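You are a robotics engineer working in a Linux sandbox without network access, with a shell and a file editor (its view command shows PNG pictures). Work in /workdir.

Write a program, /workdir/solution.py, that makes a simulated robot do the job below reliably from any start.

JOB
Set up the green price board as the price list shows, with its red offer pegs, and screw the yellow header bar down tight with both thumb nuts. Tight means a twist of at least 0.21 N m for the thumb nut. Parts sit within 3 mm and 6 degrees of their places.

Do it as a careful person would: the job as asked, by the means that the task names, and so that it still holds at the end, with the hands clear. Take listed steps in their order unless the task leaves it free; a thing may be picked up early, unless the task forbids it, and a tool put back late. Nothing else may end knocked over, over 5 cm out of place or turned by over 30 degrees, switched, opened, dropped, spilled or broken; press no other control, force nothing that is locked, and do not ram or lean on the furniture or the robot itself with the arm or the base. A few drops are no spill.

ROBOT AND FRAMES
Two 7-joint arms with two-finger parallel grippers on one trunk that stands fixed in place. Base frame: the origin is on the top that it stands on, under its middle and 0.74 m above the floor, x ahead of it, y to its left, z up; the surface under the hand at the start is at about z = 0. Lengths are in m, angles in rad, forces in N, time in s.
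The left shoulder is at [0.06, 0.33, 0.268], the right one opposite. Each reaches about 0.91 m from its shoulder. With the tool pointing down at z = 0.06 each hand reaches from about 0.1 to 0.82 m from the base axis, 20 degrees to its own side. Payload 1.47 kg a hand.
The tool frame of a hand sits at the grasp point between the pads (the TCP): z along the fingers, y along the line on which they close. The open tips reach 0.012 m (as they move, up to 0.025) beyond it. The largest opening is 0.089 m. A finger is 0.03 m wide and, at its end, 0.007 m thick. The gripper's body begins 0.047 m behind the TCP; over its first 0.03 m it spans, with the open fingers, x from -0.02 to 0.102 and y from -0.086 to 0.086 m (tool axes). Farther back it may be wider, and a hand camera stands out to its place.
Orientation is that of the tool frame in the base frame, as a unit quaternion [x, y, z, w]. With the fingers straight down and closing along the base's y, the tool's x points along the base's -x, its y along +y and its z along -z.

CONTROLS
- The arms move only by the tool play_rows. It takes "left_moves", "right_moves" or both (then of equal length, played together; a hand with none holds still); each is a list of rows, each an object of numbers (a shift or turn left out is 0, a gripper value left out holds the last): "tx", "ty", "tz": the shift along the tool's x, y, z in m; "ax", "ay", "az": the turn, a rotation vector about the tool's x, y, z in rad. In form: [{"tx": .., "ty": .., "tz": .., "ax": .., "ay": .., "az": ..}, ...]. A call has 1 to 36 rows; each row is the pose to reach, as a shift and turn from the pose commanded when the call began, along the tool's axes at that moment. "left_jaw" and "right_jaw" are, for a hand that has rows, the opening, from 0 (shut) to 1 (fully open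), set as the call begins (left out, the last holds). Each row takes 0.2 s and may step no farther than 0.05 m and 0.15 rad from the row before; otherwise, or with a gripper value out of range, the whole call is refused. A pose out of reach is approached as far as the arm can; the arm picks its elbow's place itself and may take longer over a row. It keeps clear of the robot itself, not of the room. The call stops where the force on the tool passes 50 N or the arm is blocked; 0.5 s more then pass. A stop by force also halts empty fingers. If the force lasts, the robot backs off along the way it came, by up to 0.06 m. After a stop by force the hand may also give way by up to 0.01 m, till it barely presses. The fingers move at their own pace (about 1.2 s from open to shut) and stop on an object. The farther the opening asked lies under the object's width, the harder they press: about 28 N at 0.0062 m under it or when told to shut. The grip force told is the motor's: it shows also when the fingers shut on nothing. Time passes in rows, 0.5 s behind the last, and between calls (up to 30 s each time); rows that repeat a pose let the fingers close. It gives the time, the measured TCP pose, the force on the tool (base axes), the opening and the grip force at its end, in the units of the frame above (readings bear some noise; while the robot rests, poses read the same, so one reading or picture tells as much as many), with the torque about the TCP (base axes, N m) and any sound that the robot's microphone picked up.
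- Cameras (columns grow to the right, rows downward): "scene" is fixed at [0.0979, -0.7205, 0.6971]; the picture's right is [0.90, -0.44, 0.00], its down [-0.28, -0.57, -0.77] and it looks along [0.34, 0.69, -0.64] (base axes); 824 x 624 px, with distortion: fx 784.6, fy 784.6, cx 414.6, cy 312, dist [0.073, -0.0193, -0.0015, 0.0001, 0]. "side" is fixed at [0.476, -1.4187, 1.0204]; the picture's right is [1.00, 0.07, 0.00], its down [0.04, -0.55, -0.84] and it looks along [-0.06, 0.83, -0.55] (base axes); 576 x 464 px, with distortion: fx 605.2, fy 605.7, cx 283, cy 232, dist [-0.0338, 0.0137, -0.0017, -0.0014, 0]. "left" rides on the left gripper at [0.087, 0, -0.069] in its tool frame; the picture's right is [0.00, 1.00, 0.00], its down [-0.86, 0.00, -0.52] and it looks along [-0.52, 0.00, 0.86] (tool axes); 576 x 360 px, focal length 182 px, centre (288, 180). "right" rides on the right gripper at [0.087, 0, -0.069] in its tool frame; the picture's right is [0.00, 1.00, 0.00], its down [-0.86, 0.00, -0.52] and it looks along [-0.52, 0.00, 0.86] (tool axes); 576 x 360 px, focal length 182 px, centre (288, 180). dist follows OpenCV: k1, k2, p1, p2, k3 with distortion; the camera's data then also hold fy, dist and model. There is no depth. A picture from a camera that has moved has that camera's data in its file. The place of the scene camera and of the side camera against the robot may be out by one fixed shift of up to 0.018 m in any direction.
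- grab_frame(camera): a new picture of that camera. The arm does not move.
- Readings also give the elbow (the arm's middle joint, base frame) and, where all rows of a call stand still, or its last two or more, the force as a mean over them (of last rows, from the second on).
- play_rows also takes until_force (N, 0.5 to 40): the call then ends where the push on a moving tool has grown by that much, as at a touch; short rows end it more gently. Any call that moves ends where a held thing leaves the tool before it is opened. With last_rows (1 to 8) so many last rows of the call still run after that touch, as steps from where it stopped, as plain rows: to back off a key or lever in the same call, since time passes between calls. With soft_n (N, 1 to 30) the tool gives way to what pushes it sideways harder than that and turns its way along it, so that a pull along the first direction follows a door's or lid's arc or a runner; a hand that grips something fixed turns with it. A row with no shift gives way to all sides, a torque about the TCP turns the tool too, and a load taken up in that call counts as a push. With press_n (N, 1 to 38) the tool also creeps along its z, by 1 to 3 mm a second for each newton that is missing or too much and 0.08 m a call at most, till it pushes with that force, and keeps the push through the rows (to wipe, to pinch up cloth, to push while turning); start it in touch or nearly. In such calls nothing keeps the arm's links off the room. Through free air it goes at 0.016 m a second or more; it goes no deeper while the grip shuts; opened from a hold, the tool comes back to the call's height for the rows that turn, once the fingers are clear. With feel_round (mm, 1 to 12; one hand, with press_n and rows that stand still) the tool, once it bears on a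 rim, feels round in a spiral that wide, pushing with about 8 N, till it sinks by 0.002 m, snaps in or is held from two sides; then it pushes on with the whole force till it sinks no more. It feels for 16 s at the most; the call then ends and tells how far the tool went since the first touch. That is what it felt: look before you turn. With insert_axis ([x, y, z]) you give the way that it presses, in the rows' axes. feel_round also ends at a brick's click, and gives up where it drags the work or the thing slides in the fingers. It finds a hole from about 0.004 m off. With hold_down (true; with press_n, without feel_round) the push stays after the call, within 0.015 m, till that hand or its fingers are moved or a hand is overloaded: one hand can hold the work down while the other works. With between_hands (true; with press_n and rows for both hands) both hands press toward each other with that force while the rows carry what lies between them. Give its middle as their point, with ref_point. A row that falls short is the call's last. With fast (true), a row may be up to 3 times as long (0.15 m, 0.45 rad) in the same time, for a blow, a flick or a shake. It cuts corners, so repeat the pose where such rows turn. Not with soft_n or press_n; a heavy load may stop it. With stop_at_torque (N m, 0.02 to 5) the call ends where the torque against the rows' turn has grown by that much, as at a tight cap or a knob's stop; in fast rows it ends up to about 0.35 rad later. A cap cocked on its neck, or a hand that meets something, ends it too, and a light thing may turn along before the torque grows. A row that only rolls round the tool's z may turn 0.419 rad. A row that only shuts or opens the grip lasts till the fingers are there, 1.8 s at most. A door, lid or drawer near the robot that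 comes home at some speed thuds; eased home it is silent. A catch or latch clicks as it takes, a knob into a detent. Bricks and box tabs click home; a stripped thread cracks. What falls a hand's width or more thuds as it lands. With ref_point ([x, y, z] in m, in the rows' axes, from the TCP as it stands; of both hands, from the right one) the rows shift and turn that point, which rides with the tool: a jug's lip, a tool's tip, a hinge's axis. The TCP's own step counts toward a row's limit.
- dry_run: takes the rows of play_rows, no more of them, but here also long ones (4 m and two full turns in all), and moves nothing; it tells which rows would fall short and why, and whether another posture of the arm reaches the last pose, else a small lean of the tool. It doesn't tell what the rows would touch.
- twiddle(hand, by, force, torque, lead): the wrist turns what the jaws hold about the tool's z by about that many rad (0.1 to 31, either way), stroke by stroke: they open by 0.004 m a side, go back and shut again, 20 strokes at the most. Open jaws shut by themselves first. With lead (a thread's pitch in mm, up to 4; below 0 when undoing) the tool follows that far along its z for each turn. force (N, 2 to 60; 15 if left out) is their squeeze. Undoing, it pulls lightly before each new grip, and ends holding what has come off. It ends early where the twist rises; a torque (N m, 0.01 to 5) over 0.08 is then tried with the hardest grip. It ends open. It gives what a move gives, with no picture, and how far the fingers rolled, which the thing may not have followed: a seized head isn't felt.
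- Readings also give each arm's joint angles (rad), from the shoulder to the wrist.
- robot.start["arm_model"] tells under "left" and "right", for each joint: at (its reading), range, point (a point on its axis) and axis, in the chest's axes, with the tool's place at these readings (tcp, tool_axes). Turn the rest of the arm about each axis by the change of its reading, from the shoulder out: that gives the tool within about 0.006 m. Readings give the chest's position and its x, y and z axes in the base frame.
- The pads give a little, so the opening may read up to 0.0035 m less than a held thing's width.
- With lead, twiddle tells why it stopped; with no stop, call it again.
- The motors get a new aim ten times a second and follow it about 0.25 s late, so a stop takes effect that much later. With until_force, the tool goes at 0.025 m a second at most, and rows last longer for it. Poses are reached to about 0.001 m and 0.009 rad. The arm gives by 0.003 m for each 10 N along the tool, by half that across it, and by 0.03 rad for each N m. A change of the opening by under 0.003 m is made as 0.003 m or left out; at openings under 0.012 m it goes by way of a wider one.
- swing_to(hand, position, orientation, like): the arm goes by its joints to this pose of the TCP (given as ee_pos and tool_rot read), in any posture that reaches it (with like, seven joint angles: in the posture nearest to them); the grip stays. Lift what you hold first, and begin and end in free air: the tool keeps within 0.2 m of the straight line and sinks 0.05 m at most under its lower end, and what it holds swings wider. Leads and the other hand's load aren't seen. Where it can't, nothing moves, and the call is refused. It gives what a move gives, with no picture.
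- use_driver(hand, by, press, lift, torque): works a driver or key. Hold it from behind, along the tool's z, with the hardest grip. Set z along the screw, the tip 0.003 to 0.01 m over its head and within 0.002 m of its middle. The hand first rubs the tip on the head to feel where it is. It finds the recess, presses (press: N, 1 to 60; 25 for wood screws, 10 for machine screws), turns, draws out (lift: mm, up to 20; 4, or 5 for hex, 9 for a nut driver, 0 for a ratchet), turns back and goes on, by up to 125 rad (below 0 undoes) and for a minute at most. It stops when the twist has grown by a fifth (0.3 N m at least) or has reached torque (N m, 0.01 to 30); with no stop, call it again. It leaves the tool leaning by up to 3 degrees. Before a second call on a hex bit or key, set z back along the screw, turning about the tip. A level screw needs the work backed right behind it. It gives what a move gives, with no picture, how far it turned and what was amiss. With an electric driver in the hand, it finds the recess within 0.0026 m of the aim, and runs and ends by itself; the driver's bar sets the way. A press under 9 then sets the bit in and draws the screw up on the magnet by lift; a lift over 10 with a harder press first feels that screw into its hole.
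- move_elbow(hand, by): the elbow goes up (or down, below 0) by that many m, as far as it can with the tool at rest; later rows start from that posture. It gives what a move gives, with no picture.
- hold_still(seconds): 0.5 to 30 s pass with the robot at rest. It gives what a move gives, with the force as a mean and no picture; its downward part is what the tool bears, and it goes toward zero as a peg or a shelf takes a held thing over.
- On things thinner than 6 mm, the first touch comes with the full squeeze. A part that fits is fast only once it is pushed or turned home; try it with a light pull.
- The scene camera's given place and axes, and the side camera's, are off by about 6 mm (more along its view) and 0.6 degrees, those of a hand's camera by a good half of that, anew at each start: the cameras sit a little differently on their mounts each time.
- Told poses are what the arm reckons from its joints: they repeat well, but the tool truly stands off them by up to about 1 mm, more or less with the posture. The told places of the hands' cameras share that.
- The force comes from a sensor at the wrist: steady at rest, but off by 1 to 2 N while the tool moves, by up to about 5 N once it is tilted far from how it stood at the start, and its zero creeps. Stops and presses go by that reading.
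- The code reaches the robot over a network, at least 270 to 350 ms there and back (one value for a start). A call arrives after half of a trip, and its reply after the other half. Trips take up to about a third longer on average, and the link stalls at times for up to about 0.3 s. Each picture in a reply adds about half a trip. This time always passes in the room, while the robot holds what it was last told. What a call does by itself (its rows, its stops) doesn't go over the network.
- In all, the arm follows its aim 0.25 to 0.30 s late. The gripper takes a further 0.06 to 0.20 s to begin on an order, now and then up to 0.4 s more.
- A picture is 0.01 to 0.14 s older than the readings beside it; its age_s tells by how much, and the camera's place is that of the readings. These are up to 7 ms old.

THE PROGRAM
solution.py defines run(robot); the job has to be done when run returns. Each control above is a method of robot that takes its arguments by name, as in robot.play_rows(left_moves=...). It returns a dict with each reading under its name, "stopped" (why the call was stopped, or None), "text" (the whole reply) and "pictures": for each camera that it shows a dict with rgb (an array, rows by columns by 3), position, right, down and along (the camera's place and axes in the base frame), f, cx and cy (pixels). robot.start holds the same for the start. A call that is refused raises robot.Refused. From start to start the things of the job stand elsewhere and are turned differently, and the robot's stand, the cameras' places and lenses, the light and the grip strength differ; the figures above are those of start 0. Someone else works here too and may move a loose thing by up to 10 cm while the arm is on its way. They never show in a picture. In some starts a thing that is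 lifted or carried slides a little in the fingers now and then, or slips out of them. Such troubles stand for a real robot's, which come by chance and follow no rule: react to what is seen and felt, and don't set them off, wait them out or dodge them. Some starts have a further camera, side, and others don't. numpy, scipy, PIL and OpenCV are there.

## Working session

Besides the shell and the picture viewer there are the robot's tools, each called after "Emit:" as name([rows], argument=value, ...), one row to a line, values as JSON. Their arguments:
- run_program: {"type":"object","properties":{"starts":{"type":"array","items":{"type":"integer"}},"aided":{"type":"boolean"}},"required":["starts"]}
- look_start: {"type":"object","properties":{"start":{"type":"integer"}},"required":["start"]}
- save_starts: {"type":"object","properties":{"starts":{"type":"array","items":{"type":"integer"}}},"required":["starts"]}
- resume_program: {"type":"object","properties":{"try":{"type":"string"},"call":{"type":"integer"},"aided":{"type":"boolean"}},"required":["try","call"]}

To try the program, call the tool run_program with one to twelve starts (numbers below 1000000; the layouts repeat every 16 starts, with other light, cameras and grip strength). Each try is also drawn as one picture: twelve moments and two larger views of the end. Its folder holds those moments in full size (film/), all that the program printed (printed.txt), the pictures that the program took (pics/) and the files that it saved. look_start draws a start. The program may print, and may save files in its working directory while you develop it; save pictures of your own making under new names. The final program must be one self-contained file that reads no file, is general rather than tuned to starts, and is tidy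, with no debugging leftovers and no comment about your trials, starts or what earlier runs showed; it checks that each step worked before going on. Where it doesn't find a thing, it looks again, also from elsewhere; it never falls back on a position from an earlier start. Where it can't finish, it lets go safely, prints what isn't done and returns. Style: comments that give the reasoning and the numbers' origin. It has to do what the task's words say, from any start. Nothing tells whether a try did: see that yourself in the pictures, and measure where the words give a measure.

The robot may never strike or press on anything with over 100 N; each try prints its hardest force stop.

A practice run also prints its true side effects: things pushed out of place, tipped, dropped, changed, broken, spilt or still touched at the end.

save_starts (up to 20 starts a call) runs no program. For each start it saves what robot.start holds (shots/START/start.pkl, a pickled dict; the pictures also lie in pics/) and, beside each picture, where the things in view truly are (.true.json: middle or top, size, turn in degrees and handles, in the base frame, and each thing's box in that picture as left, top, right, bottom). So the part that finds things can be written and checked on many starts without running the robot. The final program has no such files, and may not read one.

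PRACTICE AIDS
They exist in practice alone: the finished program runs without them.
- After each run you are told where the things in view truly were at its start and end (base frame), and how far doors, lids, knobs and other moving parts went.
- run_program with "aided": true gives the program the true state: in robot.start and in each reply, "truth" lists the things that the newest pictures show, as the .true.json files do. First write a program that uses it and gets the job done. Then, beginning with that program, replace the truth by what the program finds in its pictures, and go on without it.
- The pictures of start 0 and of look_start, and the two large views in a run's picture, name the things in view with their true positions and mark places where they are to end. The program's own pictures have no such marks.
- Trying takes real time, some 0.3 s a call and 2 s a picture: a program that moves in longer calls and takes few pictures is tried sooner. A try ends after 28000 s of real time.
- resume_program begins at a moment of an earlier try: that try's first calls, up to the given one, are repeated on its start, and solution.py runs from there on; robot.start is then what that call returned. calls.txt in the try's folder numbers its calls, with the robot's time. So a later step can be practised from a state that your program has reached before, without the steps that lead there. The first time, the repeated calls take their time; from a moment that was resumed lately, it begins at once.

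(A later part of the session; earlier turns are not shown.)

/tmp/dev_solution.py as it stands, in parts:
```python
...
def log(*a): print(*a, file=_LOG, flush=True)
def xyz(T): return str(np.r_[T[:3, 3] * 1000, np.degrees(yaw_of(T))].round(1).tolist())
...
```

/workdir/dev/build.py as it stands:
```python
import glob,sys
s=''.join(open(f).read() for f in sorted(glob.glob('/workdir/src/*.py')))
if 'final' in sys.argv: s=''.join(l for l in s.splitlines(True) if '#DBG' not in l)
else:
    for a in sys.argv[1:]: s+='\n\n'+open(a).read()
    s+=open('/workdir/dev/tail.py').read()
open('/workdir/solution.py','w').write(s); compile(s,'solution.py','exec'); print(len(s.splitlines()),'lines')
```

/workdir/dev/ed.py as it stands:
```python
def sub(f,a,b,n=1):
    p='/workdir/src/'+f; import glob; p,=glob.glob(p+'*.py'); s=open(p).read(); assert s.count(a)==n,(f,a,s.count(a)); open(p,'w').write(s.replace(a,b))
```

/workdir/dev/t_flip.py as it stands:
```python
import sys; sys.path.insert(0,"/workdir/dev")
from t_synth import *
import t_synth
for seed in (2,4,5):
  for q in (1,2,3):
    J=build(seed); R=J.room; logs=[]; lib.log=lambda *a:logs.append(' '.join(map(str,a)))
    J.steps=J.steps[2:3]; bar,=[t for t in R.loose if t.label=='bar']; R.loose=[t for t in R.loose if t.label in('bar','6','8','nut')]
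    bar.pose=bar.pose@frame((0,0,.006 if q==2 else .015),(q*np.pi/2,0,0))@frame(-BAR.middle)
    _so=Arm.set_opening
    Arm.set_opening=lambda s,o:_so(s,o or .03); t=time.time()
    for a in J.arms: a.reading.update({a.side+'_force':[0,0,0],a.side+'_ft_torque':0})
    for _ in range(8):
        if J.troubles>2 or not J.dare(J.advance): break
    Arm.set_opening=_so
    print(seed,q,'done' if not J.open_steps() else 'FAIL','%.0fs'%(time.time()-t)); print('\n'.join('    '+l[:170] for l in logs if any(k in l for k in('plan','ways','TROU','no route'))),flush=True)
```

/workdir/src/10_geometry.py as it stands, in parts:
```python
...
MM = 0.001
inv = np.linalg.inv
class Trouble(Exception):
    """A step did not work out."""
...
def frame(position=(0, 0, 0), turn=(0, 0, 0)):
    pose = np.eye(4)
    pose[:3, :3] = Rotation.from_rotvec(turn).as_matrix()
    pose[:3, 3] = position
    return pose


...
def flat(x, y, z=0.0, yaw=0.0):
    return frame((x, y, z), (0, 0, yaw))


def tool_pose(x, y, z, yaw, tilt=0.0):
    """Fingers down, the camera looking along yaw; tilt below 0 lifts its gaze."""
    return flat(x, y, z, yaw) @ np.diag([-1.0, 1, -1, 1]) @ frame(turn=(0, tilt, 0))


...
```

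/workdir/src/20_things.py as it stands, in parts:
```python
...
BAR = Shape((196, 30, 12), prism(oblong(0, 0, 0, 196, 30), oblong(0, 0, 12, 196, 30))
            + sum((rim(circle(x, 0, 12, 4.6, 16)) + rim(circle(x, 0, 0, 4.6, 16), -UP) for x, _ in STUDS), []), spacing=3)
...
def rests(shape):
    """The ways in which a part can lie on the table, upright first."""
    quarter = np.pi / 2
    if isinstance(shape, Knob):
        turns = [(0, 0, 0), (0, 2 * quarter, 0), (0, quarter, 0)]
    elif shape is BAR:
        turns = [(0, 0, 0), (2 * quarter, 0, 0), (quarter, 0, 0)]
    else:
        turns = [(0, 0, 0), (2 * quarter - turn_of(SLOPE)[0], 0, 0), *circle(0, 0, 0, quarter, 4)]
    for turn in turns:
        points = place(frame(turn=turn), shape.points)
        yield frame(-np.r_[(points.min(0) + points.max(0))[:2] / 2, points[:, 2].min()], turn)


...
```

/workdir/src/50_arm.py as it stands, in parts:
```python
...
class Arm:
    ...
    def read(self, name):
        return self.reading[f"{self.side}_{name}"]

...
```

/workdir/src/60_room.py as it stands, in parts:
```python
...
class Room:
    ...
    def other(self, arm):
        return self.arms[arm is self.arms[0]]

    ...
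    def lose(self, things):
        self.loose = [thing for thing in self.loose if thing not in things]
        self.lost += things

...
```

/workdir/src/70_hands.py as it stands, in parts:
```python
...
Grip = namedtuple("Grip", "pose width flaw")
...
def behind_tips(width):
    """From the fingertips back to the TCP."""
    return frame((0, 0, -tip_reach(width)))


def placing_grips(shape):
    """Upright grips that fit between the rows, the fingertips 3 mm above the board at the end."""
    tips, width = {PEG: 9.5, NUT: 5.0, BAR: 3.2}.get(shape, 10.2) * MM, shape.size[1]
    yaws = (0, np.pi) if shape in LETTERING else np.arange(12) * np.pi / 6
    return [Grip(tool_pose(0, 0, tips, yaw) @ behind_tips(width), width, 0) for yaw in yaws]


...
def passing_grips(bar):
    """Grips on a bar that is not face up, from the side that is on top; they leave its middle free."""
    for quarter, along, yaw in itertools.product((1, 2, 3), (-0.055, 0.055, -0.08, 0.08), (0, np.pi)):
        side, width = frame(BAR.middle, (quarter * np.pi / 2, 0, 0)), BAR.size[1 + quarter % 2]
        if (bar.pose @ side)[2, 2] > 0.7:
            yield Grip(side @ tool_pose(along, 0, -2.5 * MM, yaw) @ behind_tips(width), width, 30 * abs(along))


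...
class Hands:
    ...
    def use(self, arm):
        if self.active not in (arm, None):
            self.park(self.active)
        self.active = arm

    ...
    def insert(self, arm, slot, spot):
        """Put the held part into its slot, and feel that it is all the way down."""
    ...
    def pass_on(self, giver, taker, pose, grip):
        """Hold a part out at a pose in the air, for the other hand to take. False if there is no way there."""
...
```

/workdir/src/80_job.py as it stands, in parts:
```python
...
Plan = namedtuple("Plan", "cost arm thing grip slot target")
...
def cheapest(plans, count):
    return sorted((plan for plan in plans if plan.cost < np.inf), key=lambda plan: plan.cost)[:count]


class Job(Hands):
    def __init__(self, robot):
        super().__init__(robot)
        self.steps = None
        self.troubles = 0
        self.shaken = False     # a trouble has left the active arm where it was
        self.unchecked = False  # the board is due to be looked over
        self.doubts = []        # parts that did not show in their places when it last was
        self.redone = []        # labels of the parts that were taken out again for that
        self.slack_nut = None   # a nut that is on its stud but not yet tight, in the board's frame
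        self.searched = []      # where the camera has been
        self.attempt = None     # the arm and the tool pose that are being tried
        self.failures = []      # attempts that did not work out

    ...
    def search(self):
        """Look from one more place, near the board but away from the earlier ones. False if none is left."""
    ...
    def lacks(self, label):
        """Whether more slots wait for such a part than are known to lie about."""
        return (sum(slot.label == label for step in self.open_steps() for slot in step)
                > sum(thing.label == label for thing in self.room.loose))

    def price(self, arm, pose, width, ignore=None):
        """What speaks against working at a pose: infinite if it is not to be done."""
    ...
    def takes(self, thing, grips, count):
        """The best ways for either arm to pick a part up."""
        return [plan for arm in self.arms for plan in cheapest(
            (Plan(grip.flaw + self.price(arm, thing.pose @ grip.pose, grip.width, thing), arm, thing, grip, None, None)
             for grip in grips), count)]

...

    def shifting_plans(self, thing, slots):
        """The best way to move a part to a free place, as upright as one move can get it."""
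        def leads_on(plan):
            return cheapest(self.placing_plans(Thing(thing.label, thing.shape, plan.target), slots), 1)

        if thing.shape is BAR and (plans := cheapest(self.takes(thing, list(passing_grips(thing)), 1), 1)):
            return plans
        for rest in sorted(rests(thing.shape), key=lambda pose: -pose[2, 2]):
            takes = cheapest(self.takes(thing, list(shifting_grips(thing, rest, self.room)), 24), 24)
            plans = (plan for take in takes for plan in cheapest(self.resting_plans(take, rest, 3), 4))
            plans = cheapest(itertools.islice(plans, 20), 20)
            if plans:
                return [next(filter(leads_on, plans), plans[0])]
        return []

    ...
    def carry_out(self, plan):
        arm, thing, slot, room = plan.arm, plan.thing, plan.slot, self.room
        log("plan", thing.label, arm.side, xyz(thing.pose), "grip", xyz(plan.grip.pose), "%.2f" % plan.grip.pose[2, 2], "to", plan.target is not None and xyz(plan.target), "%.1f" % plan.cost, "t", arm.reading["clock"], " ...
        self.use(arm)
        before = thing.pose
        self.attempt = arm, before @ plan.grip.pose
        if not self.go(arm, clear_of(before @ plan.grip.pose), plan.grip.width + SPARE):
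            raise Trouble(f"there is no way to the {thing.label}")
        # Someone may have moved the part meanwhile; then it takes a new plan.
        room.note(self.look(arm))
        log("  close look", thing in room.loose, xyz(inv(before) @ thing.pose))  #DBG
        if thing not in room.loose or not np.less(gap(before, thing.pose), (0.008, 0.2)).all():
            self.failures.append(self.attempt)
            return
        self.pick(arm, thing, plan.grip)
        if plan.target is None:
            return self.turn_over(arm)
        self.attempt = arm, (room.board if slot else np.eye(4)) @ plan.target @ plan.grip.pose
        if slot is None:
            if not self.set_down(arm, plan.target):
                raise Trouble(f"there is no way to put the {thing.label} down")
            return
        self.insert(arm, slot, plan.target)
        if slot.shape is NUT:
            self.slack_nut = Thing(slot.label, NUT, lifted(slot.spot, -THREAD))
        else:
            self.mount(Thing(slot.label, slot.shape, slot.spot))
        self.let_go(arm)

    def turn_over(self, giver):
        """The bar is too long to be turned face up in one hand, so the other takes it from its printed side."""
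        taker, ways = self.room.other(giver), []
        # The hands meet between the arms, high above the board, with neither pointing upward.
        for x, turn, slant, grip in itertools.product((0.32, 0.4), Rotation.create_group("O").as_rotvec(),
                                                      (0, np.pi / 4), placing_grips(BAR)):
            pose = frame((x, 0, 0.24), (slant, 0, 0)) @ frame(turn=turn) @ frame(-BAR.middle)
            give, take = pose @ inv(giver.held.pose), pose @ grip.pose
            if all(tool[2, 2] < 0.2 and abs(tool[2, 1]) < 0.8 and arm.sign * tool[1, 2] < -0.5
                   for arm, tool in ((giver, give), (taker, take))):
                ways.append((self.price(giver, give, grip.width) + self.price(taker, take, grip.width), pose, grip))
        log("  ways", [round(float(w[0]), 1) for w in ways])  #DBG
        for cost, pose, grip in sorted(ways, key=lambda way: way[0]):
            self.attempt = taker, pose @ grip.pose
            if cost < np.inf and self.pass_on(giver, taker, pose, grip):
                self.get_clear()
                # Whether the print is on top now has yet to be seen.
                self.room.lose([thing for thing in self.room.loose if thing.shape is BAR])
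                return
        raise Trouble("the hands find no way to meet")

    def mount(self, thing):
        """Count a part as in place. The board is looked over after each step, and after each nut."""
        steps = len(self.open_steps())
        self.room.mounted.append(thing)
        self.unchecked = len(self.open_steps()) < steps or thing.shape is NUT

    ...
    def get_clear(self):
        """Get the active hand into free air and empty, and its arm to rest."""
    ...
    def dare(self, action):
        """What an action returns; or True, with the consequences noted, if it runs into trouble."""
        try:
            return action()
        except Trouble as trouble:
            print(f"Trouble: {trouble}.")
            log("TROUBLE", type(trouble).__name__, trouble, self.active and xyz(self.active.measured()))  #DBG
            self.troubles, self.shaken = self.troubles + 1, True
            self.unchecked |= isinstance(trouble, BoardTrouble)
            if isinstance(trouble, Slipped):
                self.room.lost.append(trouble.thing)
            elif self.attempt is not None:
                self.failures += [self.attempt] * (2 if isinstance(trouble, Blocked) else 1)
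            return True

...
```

```bash
cd /workdir; python - <<'EOF'
import sys,re; sys.path.insert(0,'/workdir/dev')
from ed import sub
sub('20',"turns = [(0, 0, 0), (2 * quarter, 0, 0), (quarter, 0, 0)]","turns = [(k * quarter, 0, 0) for k in (0, 2, 1, 3)]")
s=open('src/80_job.py').read(); a=s.index('    def turn_over'); b=s.index('    def mount')
s=s[:a]+'''    def turn_over(self, giver):
        """The bar is too long to be turned face up in one hand, so the other takes it from its printed side."""
        taker, ways = self.room.other(giver), []
        # The hands meet high above the table, each coming from its own side and neither from below.
        for heading, slant, turn, grip in itertools.product((0, -0.5, 0.5), (0, np.pi / 4),
                                                            Rotation.create_group("O").as_rotvec(), placing_grips(BAR)):
            pose = flat(0.36, 0, 0.24, heading) @ frame(turn=(slant, 0, 0)) @ frame(turn=turn) @ frame(-BAR.middle)
            tools = {giver: pose @ inv(giver.held.pose), taker: pose @ grip.pose}
            if all(arm.sign * tool[1, 2] < -0.5 and tool[2, 2] < 0.2 and abs(tool[2, 1]) < 0.8
                   for arm, tool in tools.items()):
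                cost = sum(self.price(arm, tool, grip.width) for arm, tool in tools.items())
                ways.append(Plan(cost, taker, giver.held, grip, None, pose))
        log("  ways", [round(float(w[0]), 1) for w in ways])  #DBG
        for way in cheapest(ways, 6):
            self.attempt = taker, way.target @ way.grip.pose
            if self.pass_on(giver, taker, way.target, way.grip):
                self.get_clear()
                # Whether the print is on top now has yet to be seen.
                return self.room.lose([thing for thing in self.room.loose if thing.shape is BAR])
        raise Trouble("the hands find no way to meet")

'''+s[b:]
open('src/80_job.py','w').write(s)
EOF
sed -i 's/for seed in (2,4,5)/for seed in (2,4,5,6,7)/' dev/t_flip.py; timeout 500 python dev/t_flip.py | grep -v "to \[ 0. 87"
```

```text
2 1 done 4s
    plan bar left [467.35 -52.28  15.   -91.13] grip [55.   22.52  6.   28.88] 0.00 to False 4.1 t 0.0 SHIFT 0.0>9.0
      ways [inf, 2.5, inf, inf, 3.2, 2.6]
2 2 done 4s
    plan bar left [461.35 -52.17  12.    88.87] grip [ 55.    -0.   -16.27   0.  ] 1.00 to False 4.6 t 0.0 SHIFT -1.0>9.0
      ways [7.5, 8.1, 7.5, 6.9, 7.4, 13.2, 12.7, 6.9, 7.6, 8.2, 7.5, 6.9]
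Trouble: the hands find no way to meet.
Trouble: the hands find no way to meet.
2 3 done 6s
    plan bar left [455.35 -52.05  15.    88.87] grip [ 55.   -22.52   6.   151.12] -0.00 to False 4.1 t 0.0 SHIFT -0.0>9.0
      ways [inf, inf, inf, inf, inf, inf]
    TROUBLE Trouble the hands find no way to meet [ 460.27 -107.16  102.52   88.87]
    plan bar left [ 332.  140.   15. -180.] grip [ 55.   -22.52   6.   151.12] -0.00 to False 2.6 t 0.0 SHIFT -0.0>9.0
      ways [inf, inf, inf, inf, inf, inf]
    TROUBLE Trouble the hands find no way to meet [387.   146.   102.52 180.  ]
    plan bar left [332. 152.  15.  -0.] grip [ 55.   -22.52   6.    -0.  ] -0.00 to False 2.7 t 0.0 SHIFT -0.0>9.0
      ways [2.4, inf, inf, inf, inf, inf]
Trouble: the hands find no way to meet.
Trouble: the hands find no way to meet.
4 1 done 8s
    plan bar right [475.82  46.32  15.    95.35] grip [80.   22.52  6.   28.88] 0.00 to False 13.4 t 0.0 SHIFT 0.0>9.0
      ways [inf, inf, inf, inf, inf, inf]
    TROUBLE Trouble the hands find no way to meet [474.33 126.53 102.52 -84.65]
    plan bar right [194.   2.  15.  90.] grip [55.   22.52  6.   28.88] 0.00 to False 2.6 t 0.0 SHIFT 0.0>9.0
      ways [inf, inf, inf, inf, inf, inf]
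    TROUBLE Trouble the hands find no way to meet [200.    57.   102.52 -90.  ]
    plan bar left [206.   2.  15. -90.] grip [55.   22.52  6.   28.88] 0.00 to False 2.6 t 0.0 SHIFT 0.0>9.0
      ways [inf, 2.4, inf, inf, 3.2, 2.6]
4 2 done 4s
    plan bar right [481.79  46.88  12.   -84.65] grip [ 80.    -0.   -16.27   0.  ] 1.00 to False 14.2 t 0.0 SHIFT -1.0>9.0
      ways [7.5, 6.9, 7.4, 8.1, 7.7, 7.1, 7.6, 8.1, 12.8, 7.0, 7.4, 13.2]
4 3 done 3s
    plan bar right [487.76  47.44  15.   -84.65] grip [ 80.   -22.52   6.   151.12] -0.00 to False 13.4 t 0.0 SHIFT -0.0>9.0
      ways [inf, 2.6, 3.2, 2.5, inf, inf]
5 1 done 3s
    plan bar left [ 408.21 -248.03   15.    -98.66] grip [-55.    22.52   6.    28.88] 0.00 to False 2.7 t 0.0 SHIFT 0.0>9.0
      ways [inf, 2.4, inf, inf, inf, inf]
5 2 done 4s
    plan bar left [ 402.28 -247.13   12.     81.34] grip [-55.    -0.   -16.27   0.  ] 1.00 to False 3.2 t 0.0 SHIFT -1.0>9.0
      ways [7.6, 8.2, 7.6, 6.9, 7.5, 13.3, 12.7, 6.9, inf, inf, 7.5, 6.9]
5 3 done 3s
    plan bar left [ 396.34 -246.22   15.     81.34] grip [-55.   -22.52   6.   151.12] -0.00 to False 2.7 t 0.0 SHIFT -0.0>9.0
      ways [inf, inf, inf, inf, 3.3, 4.0]
6 1 done 3s
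    plan bar right [ 546.39 -335.21   15.   -176.07] grip [  55.     22.52    6.   -180.  ] 0.00 to False 2.9 t 0.0 SHIFT 0.0>9.0
      ways [2.4, inf, inf, inf, inf, inf]
6 2 done 4s
    plan bar right [ 545.98 -329.23   12.      3.93] grip [  55.     -0.    -16.27 -180.  ] 1.00 to False 3.5 t 0.0 SHIFT -1.0>9.0
      ways [8.2, 7.6, 6.9, 7.6, inf, inf, 6.9, 7.5, 13.3, 7.5, 6.9, 12.7]
6 3 done 4s
    plan bar right [ 545.57 -323.24   15.      3.93] grip [ 55.   -22.52   6.    -0.  ] -0.00 to False 2.9 t 0.0 SHIFT -0.0>9.0
      ways [inf, inf, 4.0, 3.3, inf, inf]
7 1 done 3s
    plan bar left [ 442.4  -259.66   15.    -60.96] grip [-55.    22.52   6.    28.88] 0.00 to False 2.5 t 0.0 SHIFT 0.0>9.0
      ways [inf, 2.4, inf, inf, inf, inf]
7 2 done 4s
    plan bar left [ 437.16 -262.57   12.    119.04] grip [-55.    -0.   -16.27   0.  ] 1.00 to False 3.0 t 0.0 SHIFT -1.0>9.0
      ways [7.6, 8.2, 7.6, 6.9, 8.3, 14.0, 12.9, 7.1, inf, inf, 7.9, 7.3]
7 3 done 3s
    plan bar left [ 431.91 -265.48   15.    119.04] grip [-55.   -22.52   6.   151.12] -0.00 to False 2.5 t 0.0 SHIFT -0.0>9.0
      ways [inf, inf, inf, inf, 3.5, 4.0]
```

```bash
cd /workdir; python - <<'EOF'
import sys,re; sys.path.insert(0,'/workdir/dev')
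from ed import sub
s=open('src/80_job.py').read(); a=s.index('    def turn_over'); b=s.index('    def mount')
s=s[:a]+'''    def turn_over(self, giver):
        """The bar is too long to be turned face up in one hand, so the other takes it from its printed side."""
        for meeting in cheapest(self.meetings(giver, inv(giver.held.pose)), 6):
            self.attempt = meeting.arm, meeting.target @ meeting.grip.pose
            log("  meeting", "%.1f" % meeting.cost, xyz(meeting.target), meeting.target[:3, 2], self.attempt[1][:3, 0])  #DBG
            if self.pass_on(giver, meeting.arm, meeting.target, meeting.grip):
                self.get_clear()
                # Whether the print is on top now has yet to be seen.
                return self.room.lose([thing for thing in self.room.loose if thing.shape is BAR])
        raise Trouble("the hands find no way to meet")

'''+s[b:]
open('src/80_job.py','w').write(s)
sub('80','''        if thing.shape is BAR and (plans := cheapest(self.takes(thing, list(passing_grips(thing)), 1), 1)):
            return plans
''','''        for take in cheapest(self.takes(thing, list(passing_grips(thing)), 4), 8) if thing.shape is BAR else []:
            if cheapest(self.meetings(take.arm, take.grip.pose), 1):
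                return [take]
''')
sub('80','''    def shifting_plans(self, thing, slots):''','''    def meetings(self, giver, hold):
        """Ways for the other hand to take over the bar, on which the giver's tool has the pose hold."""
        taker = self.room.other(giver)
        # The hands meet high above the table, each coming from its own side and neither from below.
        for heading, slant, turn, grip in itertools.product((0, -0.5, 0.5), (0, np.pi / 4),
                                                            Rotation.create_group("O").as_rotvec(), placing_grips(BAR)):
            pose = flat(0.36, 0, 0.24, heading) @ frame(turn=(slant, 0, 0)) @ frame(turn=turn) @ frame(-BAR.middle)
            tools = (giver, pose @ hold), (taker, pose @ grip.pose)
            if all(arm.sign * tool[1, 2] < -0.5 and tool[2, 2] < 0.2 and abs(tool[2, 1]) < 0.8 for arm, tool in tools):
                yield Plan(sum(self.price(arm, tool, grip.width) for arm, tool in tools), taker, None, grip, None, pose)

    def shifting_plans(self, thing, slots):''')
# watchdog against endless shifting
sub('80','''        self.attempt = None     # the arm''','''        self.shifts = 0         # moves in a row that brought no part to its place
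        self.attempt = None     # the arm''')
sub('80','''        self.use(arm)
        before = thing.pose
''','''        # Standing a fallen part up takes three moves at the most.
        self.shifts = 0 if slot else self.shifts + 1
        if self.shifts > 6:
            raise Trouble(f"moving the {thing.label} about leads nowhere")
        self.use(arm)
        before = thing.pose
''')
sub('80','''                self.room.lost.append(trouble.thing)
''','''                self.room.lost.append(trouble.thing)
                self.shifts = 0
''')
EOF
timeout 500 python dev/t_flip.py | grep "done\|FAIL\|TROU\|Err" | tr '\n' ';'
cat > exp/flip.py <<'EOF'
BUDGET = 1100
_survey, _turn, _placing = Job.survey, Job.turn_over, placing_grips
_N = [0]
def _sv(self):
    _survey(self); room = self.room; self.steps = self.steps[2:3]
    while self.lacks('bar') and self.search(): pass
    bar, = [t for t in room.loose if t.shape is BAR]
    bar.pose = bar.pose @ frame((0, 0, .012), (np.pi, 0, 0))
def _to(self, giver):
    global placing_grips
    _N[0] += 1
    if _N[0] == 2:
        side = frame(BAR.middle, (np.pi / 2, 0, 0))
        placing_grips = lambda shape: [Grip(side @ tool_pose(0, 0, -2.5 * MM, w) @ behind_tips(.012), .012, 0) for w in (0, np.pi)]
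    try: _turn(self, giver)
    finally: placing_grips = _placing; self.shifts = 0
Job.survey, Job.turn_over = _sv, _to
EOF
python dev/build.py exp/flip.py
```

```text
2 1 done 3s;2 2 done 3s;2 3 done 3s;4 1 done 3s;4 2 done 4s;4 3 done 3s;5 1 done 4s;5 2 done 5s;5 3 done 3s;6 1 done 4s;6 2 done 4s;6 3 done 4s;7 1 done 3s;7 2 done 4s;7 3 done 3s;2258 lines
```

Emit:
run_program(starts=[5,10,1])

```text
start 5: the program ran to its end; ended at 611 s after 276 calls; force stops 0; side effects: none; picture: runs/034_start5/film.png
truly, at the start (base frame, m): price board middle [0.396, 0.005, 0.023], turned -89.0 degrees; pine name block middle [0.316, -0.161, 0.016], turned -91.0 degrees; number one block middle [0.414, 0.251, 0.016], turned -104.0 degrees; number two block middle [0.25, 0.336, 0.016], turned -123.0 degrees; number zero block middle [0.46, 0.165, 0.016], turned -80.0 degrees; offer peg middle [0.217, -0.335, 0.012], turned 178.0 degrees; softener name block middle [0.421, -0.156, 0.016], turned -75.0 degrees; number one block middle [0.198, 0.06, 0.016], turned -87.0 degrees; number seven block middle [0.214, 0.143, 0.016], turned -106.0 degrees; number five block middle [0.505, 0.243, 0.016], turned -88.0 degrees; drink mix name block middle [0.213, -0.15, 0.016], turned -105.0 degrees; number three block middle [0.331, 0.314, 0.016], turned -111.0 degrees; number four block middle [0.329, 0.188, 0.016], turned -115.0 degrees; number nine block middle [0.229, 0.214, 0.016], turned -71.0 degrees; offer peg middle [0.144, 0.057, 0.012], turned -169.0 degrees; header bar middle [0.337, -0.24, 0.006], turned -179.0 degrees
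truly, at the end (base frame, m): price board middle [0.396, 0.005, 0.023], turned -89.0 degrees; pine name block middle [0.316, -0.161, 0.016], turned -91.0 degrees; number one block middle [0.414, 0.251, 0.016], turned -104.0 degrees; number two block middle [0.25, 0.336, 0.016], turned -123.0 degrees; number zero block middle [0.46, 0.165, 0.016], turned -80.0 degrees; offer peg middle [0.217, -0.335, 0.012], turned 178.0 degrees; softener name block middle [0.421, -0.156, 0.016], turned -75.0 degrees; number one block middle [0.198, 0.06, 0.016], turned -87.0 degrees; number seven block middle [0.214, 0.143, 0.016], turned -106.0 degrees; number five block middle [0.505, 0.243, 0.016], turned -88.0 degrees; drink mix name block middle [0.213, -0.15, 0.016], turned -105.0 degrees; number three block middle [0.331, 0.314, 0.016], turned -111.0 degrees; number four block middle [0.329, 0.188, 0.016], turned -115.0 degrees; number nine block middle [0.229, 0.214, 0.016], turned -71.0 degrees; offer peg middle [0.144, 0.057, 0.012], turned -169.0 degrees; header bar middle [0.484, 0.006, 0.024], turned -89.0 degrees
Trouble: the hands find no way to meet.
The board is set up and both nuts are tight.

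start 10: the program ran to its end; ended at 819 s after 366 calls; force stops 0; side effects: none; picture: runs/034_start10/film.png
truly, at the start (base frame, m): price board middle [0.346, -0.056, 0.023], turned -93.0 degrees; pine name block middle [0.339, -0.222, 0.016], turned -77.0 degrees; number one block middle [0.399, 0.161, 0.016], turned -92.0 degrees; number two block middle [0.19, 0.118, 0.016], turned -116.0 degrees; number zero block middle [0.465, 0.08, 0.016], turned -77.0 degrees; offer peg middle [0.612, -0.304, 0.012], turned 4.0 degrees; softener name block middle [0.403, -0.255, 0.016], turned -112.0 degrees; number one block middle [0.334, 0.087, 0.016], turned -100.0 degrees; number seven block middle [0.149, -0.034, 0.016], turned -109.0 degrees; number five block middle [0.472, 0.138, 0.016], turned -80.0 degrees; drink mix name block middle [0.252, -0.265, 0.016], turned -83.0 degrees; number three block middle [0.343, 0.232, 0.016], turned -94.0 degrees; number four block middle [0.397, 0.099, 0.016], turned -106.0 degrees; number nine block middle [0.251, 0.182, 0.016], turned -79.0 degrees; offer peg middle [0.337, -0.288, 0.012], turned 169.0 degrees; header bar middle [0.241, -0.401, 0.006], turned -163.0 degrees
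truly, at the end (base frame, m): price board middle [0.346, -0.056, 0.023], turned -93.0 degrees; pine name block middle [0.339, -0.222, 0.016], turned -77.0 degrees; number one block middle [0.399, 0.161, 0.016], turned -92.0 degrees; number two block middle [0.19, 0.118, 0.016], turned -116.0 degrees; number zero block middle [0.465, 0.08, 0.016], turned -77.0 degrees; offer peg middle [0.612, -0.304, 0.012], turned 4.0 degrees; softener name block middle [0.403, -0.255, 0.016], turned -112.0 degrees; number one block middle [0.334, 0.087, 0.016], turned -100.0 degrees; number seven block middle [0.151, -0.034, 0.016], turned -109.0 degrees; number five block middle [0.472, 0.138, 0.016], turned -80.0 degrees; drink mix name block middle [0.252, -0.265, 0.016], turned -83.0 degrees; number three block middle [0.343, 0.232, 0.016], turned -94.0 degrees; number four block middle [0.397, 0.099, 0.016], turned -106.0 degrees; number nine block middle [0.251, 0.182, 0.016], turned -79.0 degrees; offer peg middle [0.337, -0.288, 0.012], turned 169.0 degrees; header bar middle [0.434, -0.06, 0.024], turned -92.0 degrees
Trouble: the fingers did not close on the bar.
Trouble: the left hand could not take over.
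The board is set up and both nuts are tight.

start 1: the program ran to its end; ended at 1105 s after 715 calls; force stops 0; side effects: none; picture: runs/034_start1/film.png
truly, at the start (base frame, m): price board middle [0.348, 0.188, 0.023], turned -90.0 degrees; pine name block middle [0.333, -0.008, 0.016], turned -98.0 degrees; number one block middle [0.386, 0.399, 0.016], turned -74.0 degrees; number two block middle [0.19, 0.441, 0.016], turned -57.0 degrees; number zero block middle [0.476, 0.347, 0.016], turned -95.0 degrees; offer peg middle [0.272, -0.064, 0.012], turned 0.0 degrees; softener name block middle [0.467, 0.009, 0.016], turned -68.0 degrees; number one block middle [0.353, 0.329, 0.016], turned -68.0 degrees; number seven block middle [0.152, 0.216, 0.016], turned -74.0 degrees; number five block middle [0.48, 0.444, 0.016], turned -65.0 degrees; drink mix name block middle [0.187, 0.077, 0.016], turned -64.0 degrees; number three block middle [0.344, 0.483, 0.016], turned -88.0 degrees; number four block middle [0.416, 0.331, 0.016], turned -89.0 degrees; number nine block middle [0.175, 0.386, 0.016], turned -79.0 degrees; offer peg middle [0.165, 0.167, 0.012], turned 113.0 degrees; header bar middle [0.529, -0.145, 0.006], turned -20.0 degrees
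truly, at the end (base frame, m): price board middle [0.348, 0.188, 0.023], turned -90.0 degrees; pine name block middle [0.358, -0.009, 0.015], turned -91.0 degrees; number one block middle [0.386, 0.399, 0.016], turned -74.0 degrees; number two block middle [0.19, 0.441, 0.016], turned -57.0 degrees; number zero block middle [0.476, 0.347, 0.016], turned -95.0 degrees; offer peg middle [0.272, -0.064, 0.012], turned 0.0 degrees; softener name block middle [0.467, 0.009, 0.016], turned -68.0 degrees; number one block middle [0.353, 0.329, 0.016], turned -68.0 degrees; number seven block middle [0.152, 0.216, 0.016], turned -74.0 degrees; number five block middle [0.48, 0.444, 0.016], turned -65.0 degrees; drink mix name block middle [0.187, 0.077, 0.016], turned -64.0 degrees; number three block middle [0.344, 0.483, 0.016], turned -88.0 degrees; number four block middle [0.416, 0.331, 0.016], turned -89.0 degrees; number nine block middle [0.175, 0.386, 0.016], turned -79.0 degrees; offer peg middle [0.165, 0.167, 0.012], turned 113.0 degrees; header bar middle [0.361, -0.005, 0.036], turned 0.0 degrees
Trouble: the hands find no way to meet.
Trouble: the bar slipped out of the fingers.
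OVER BUDGET
```

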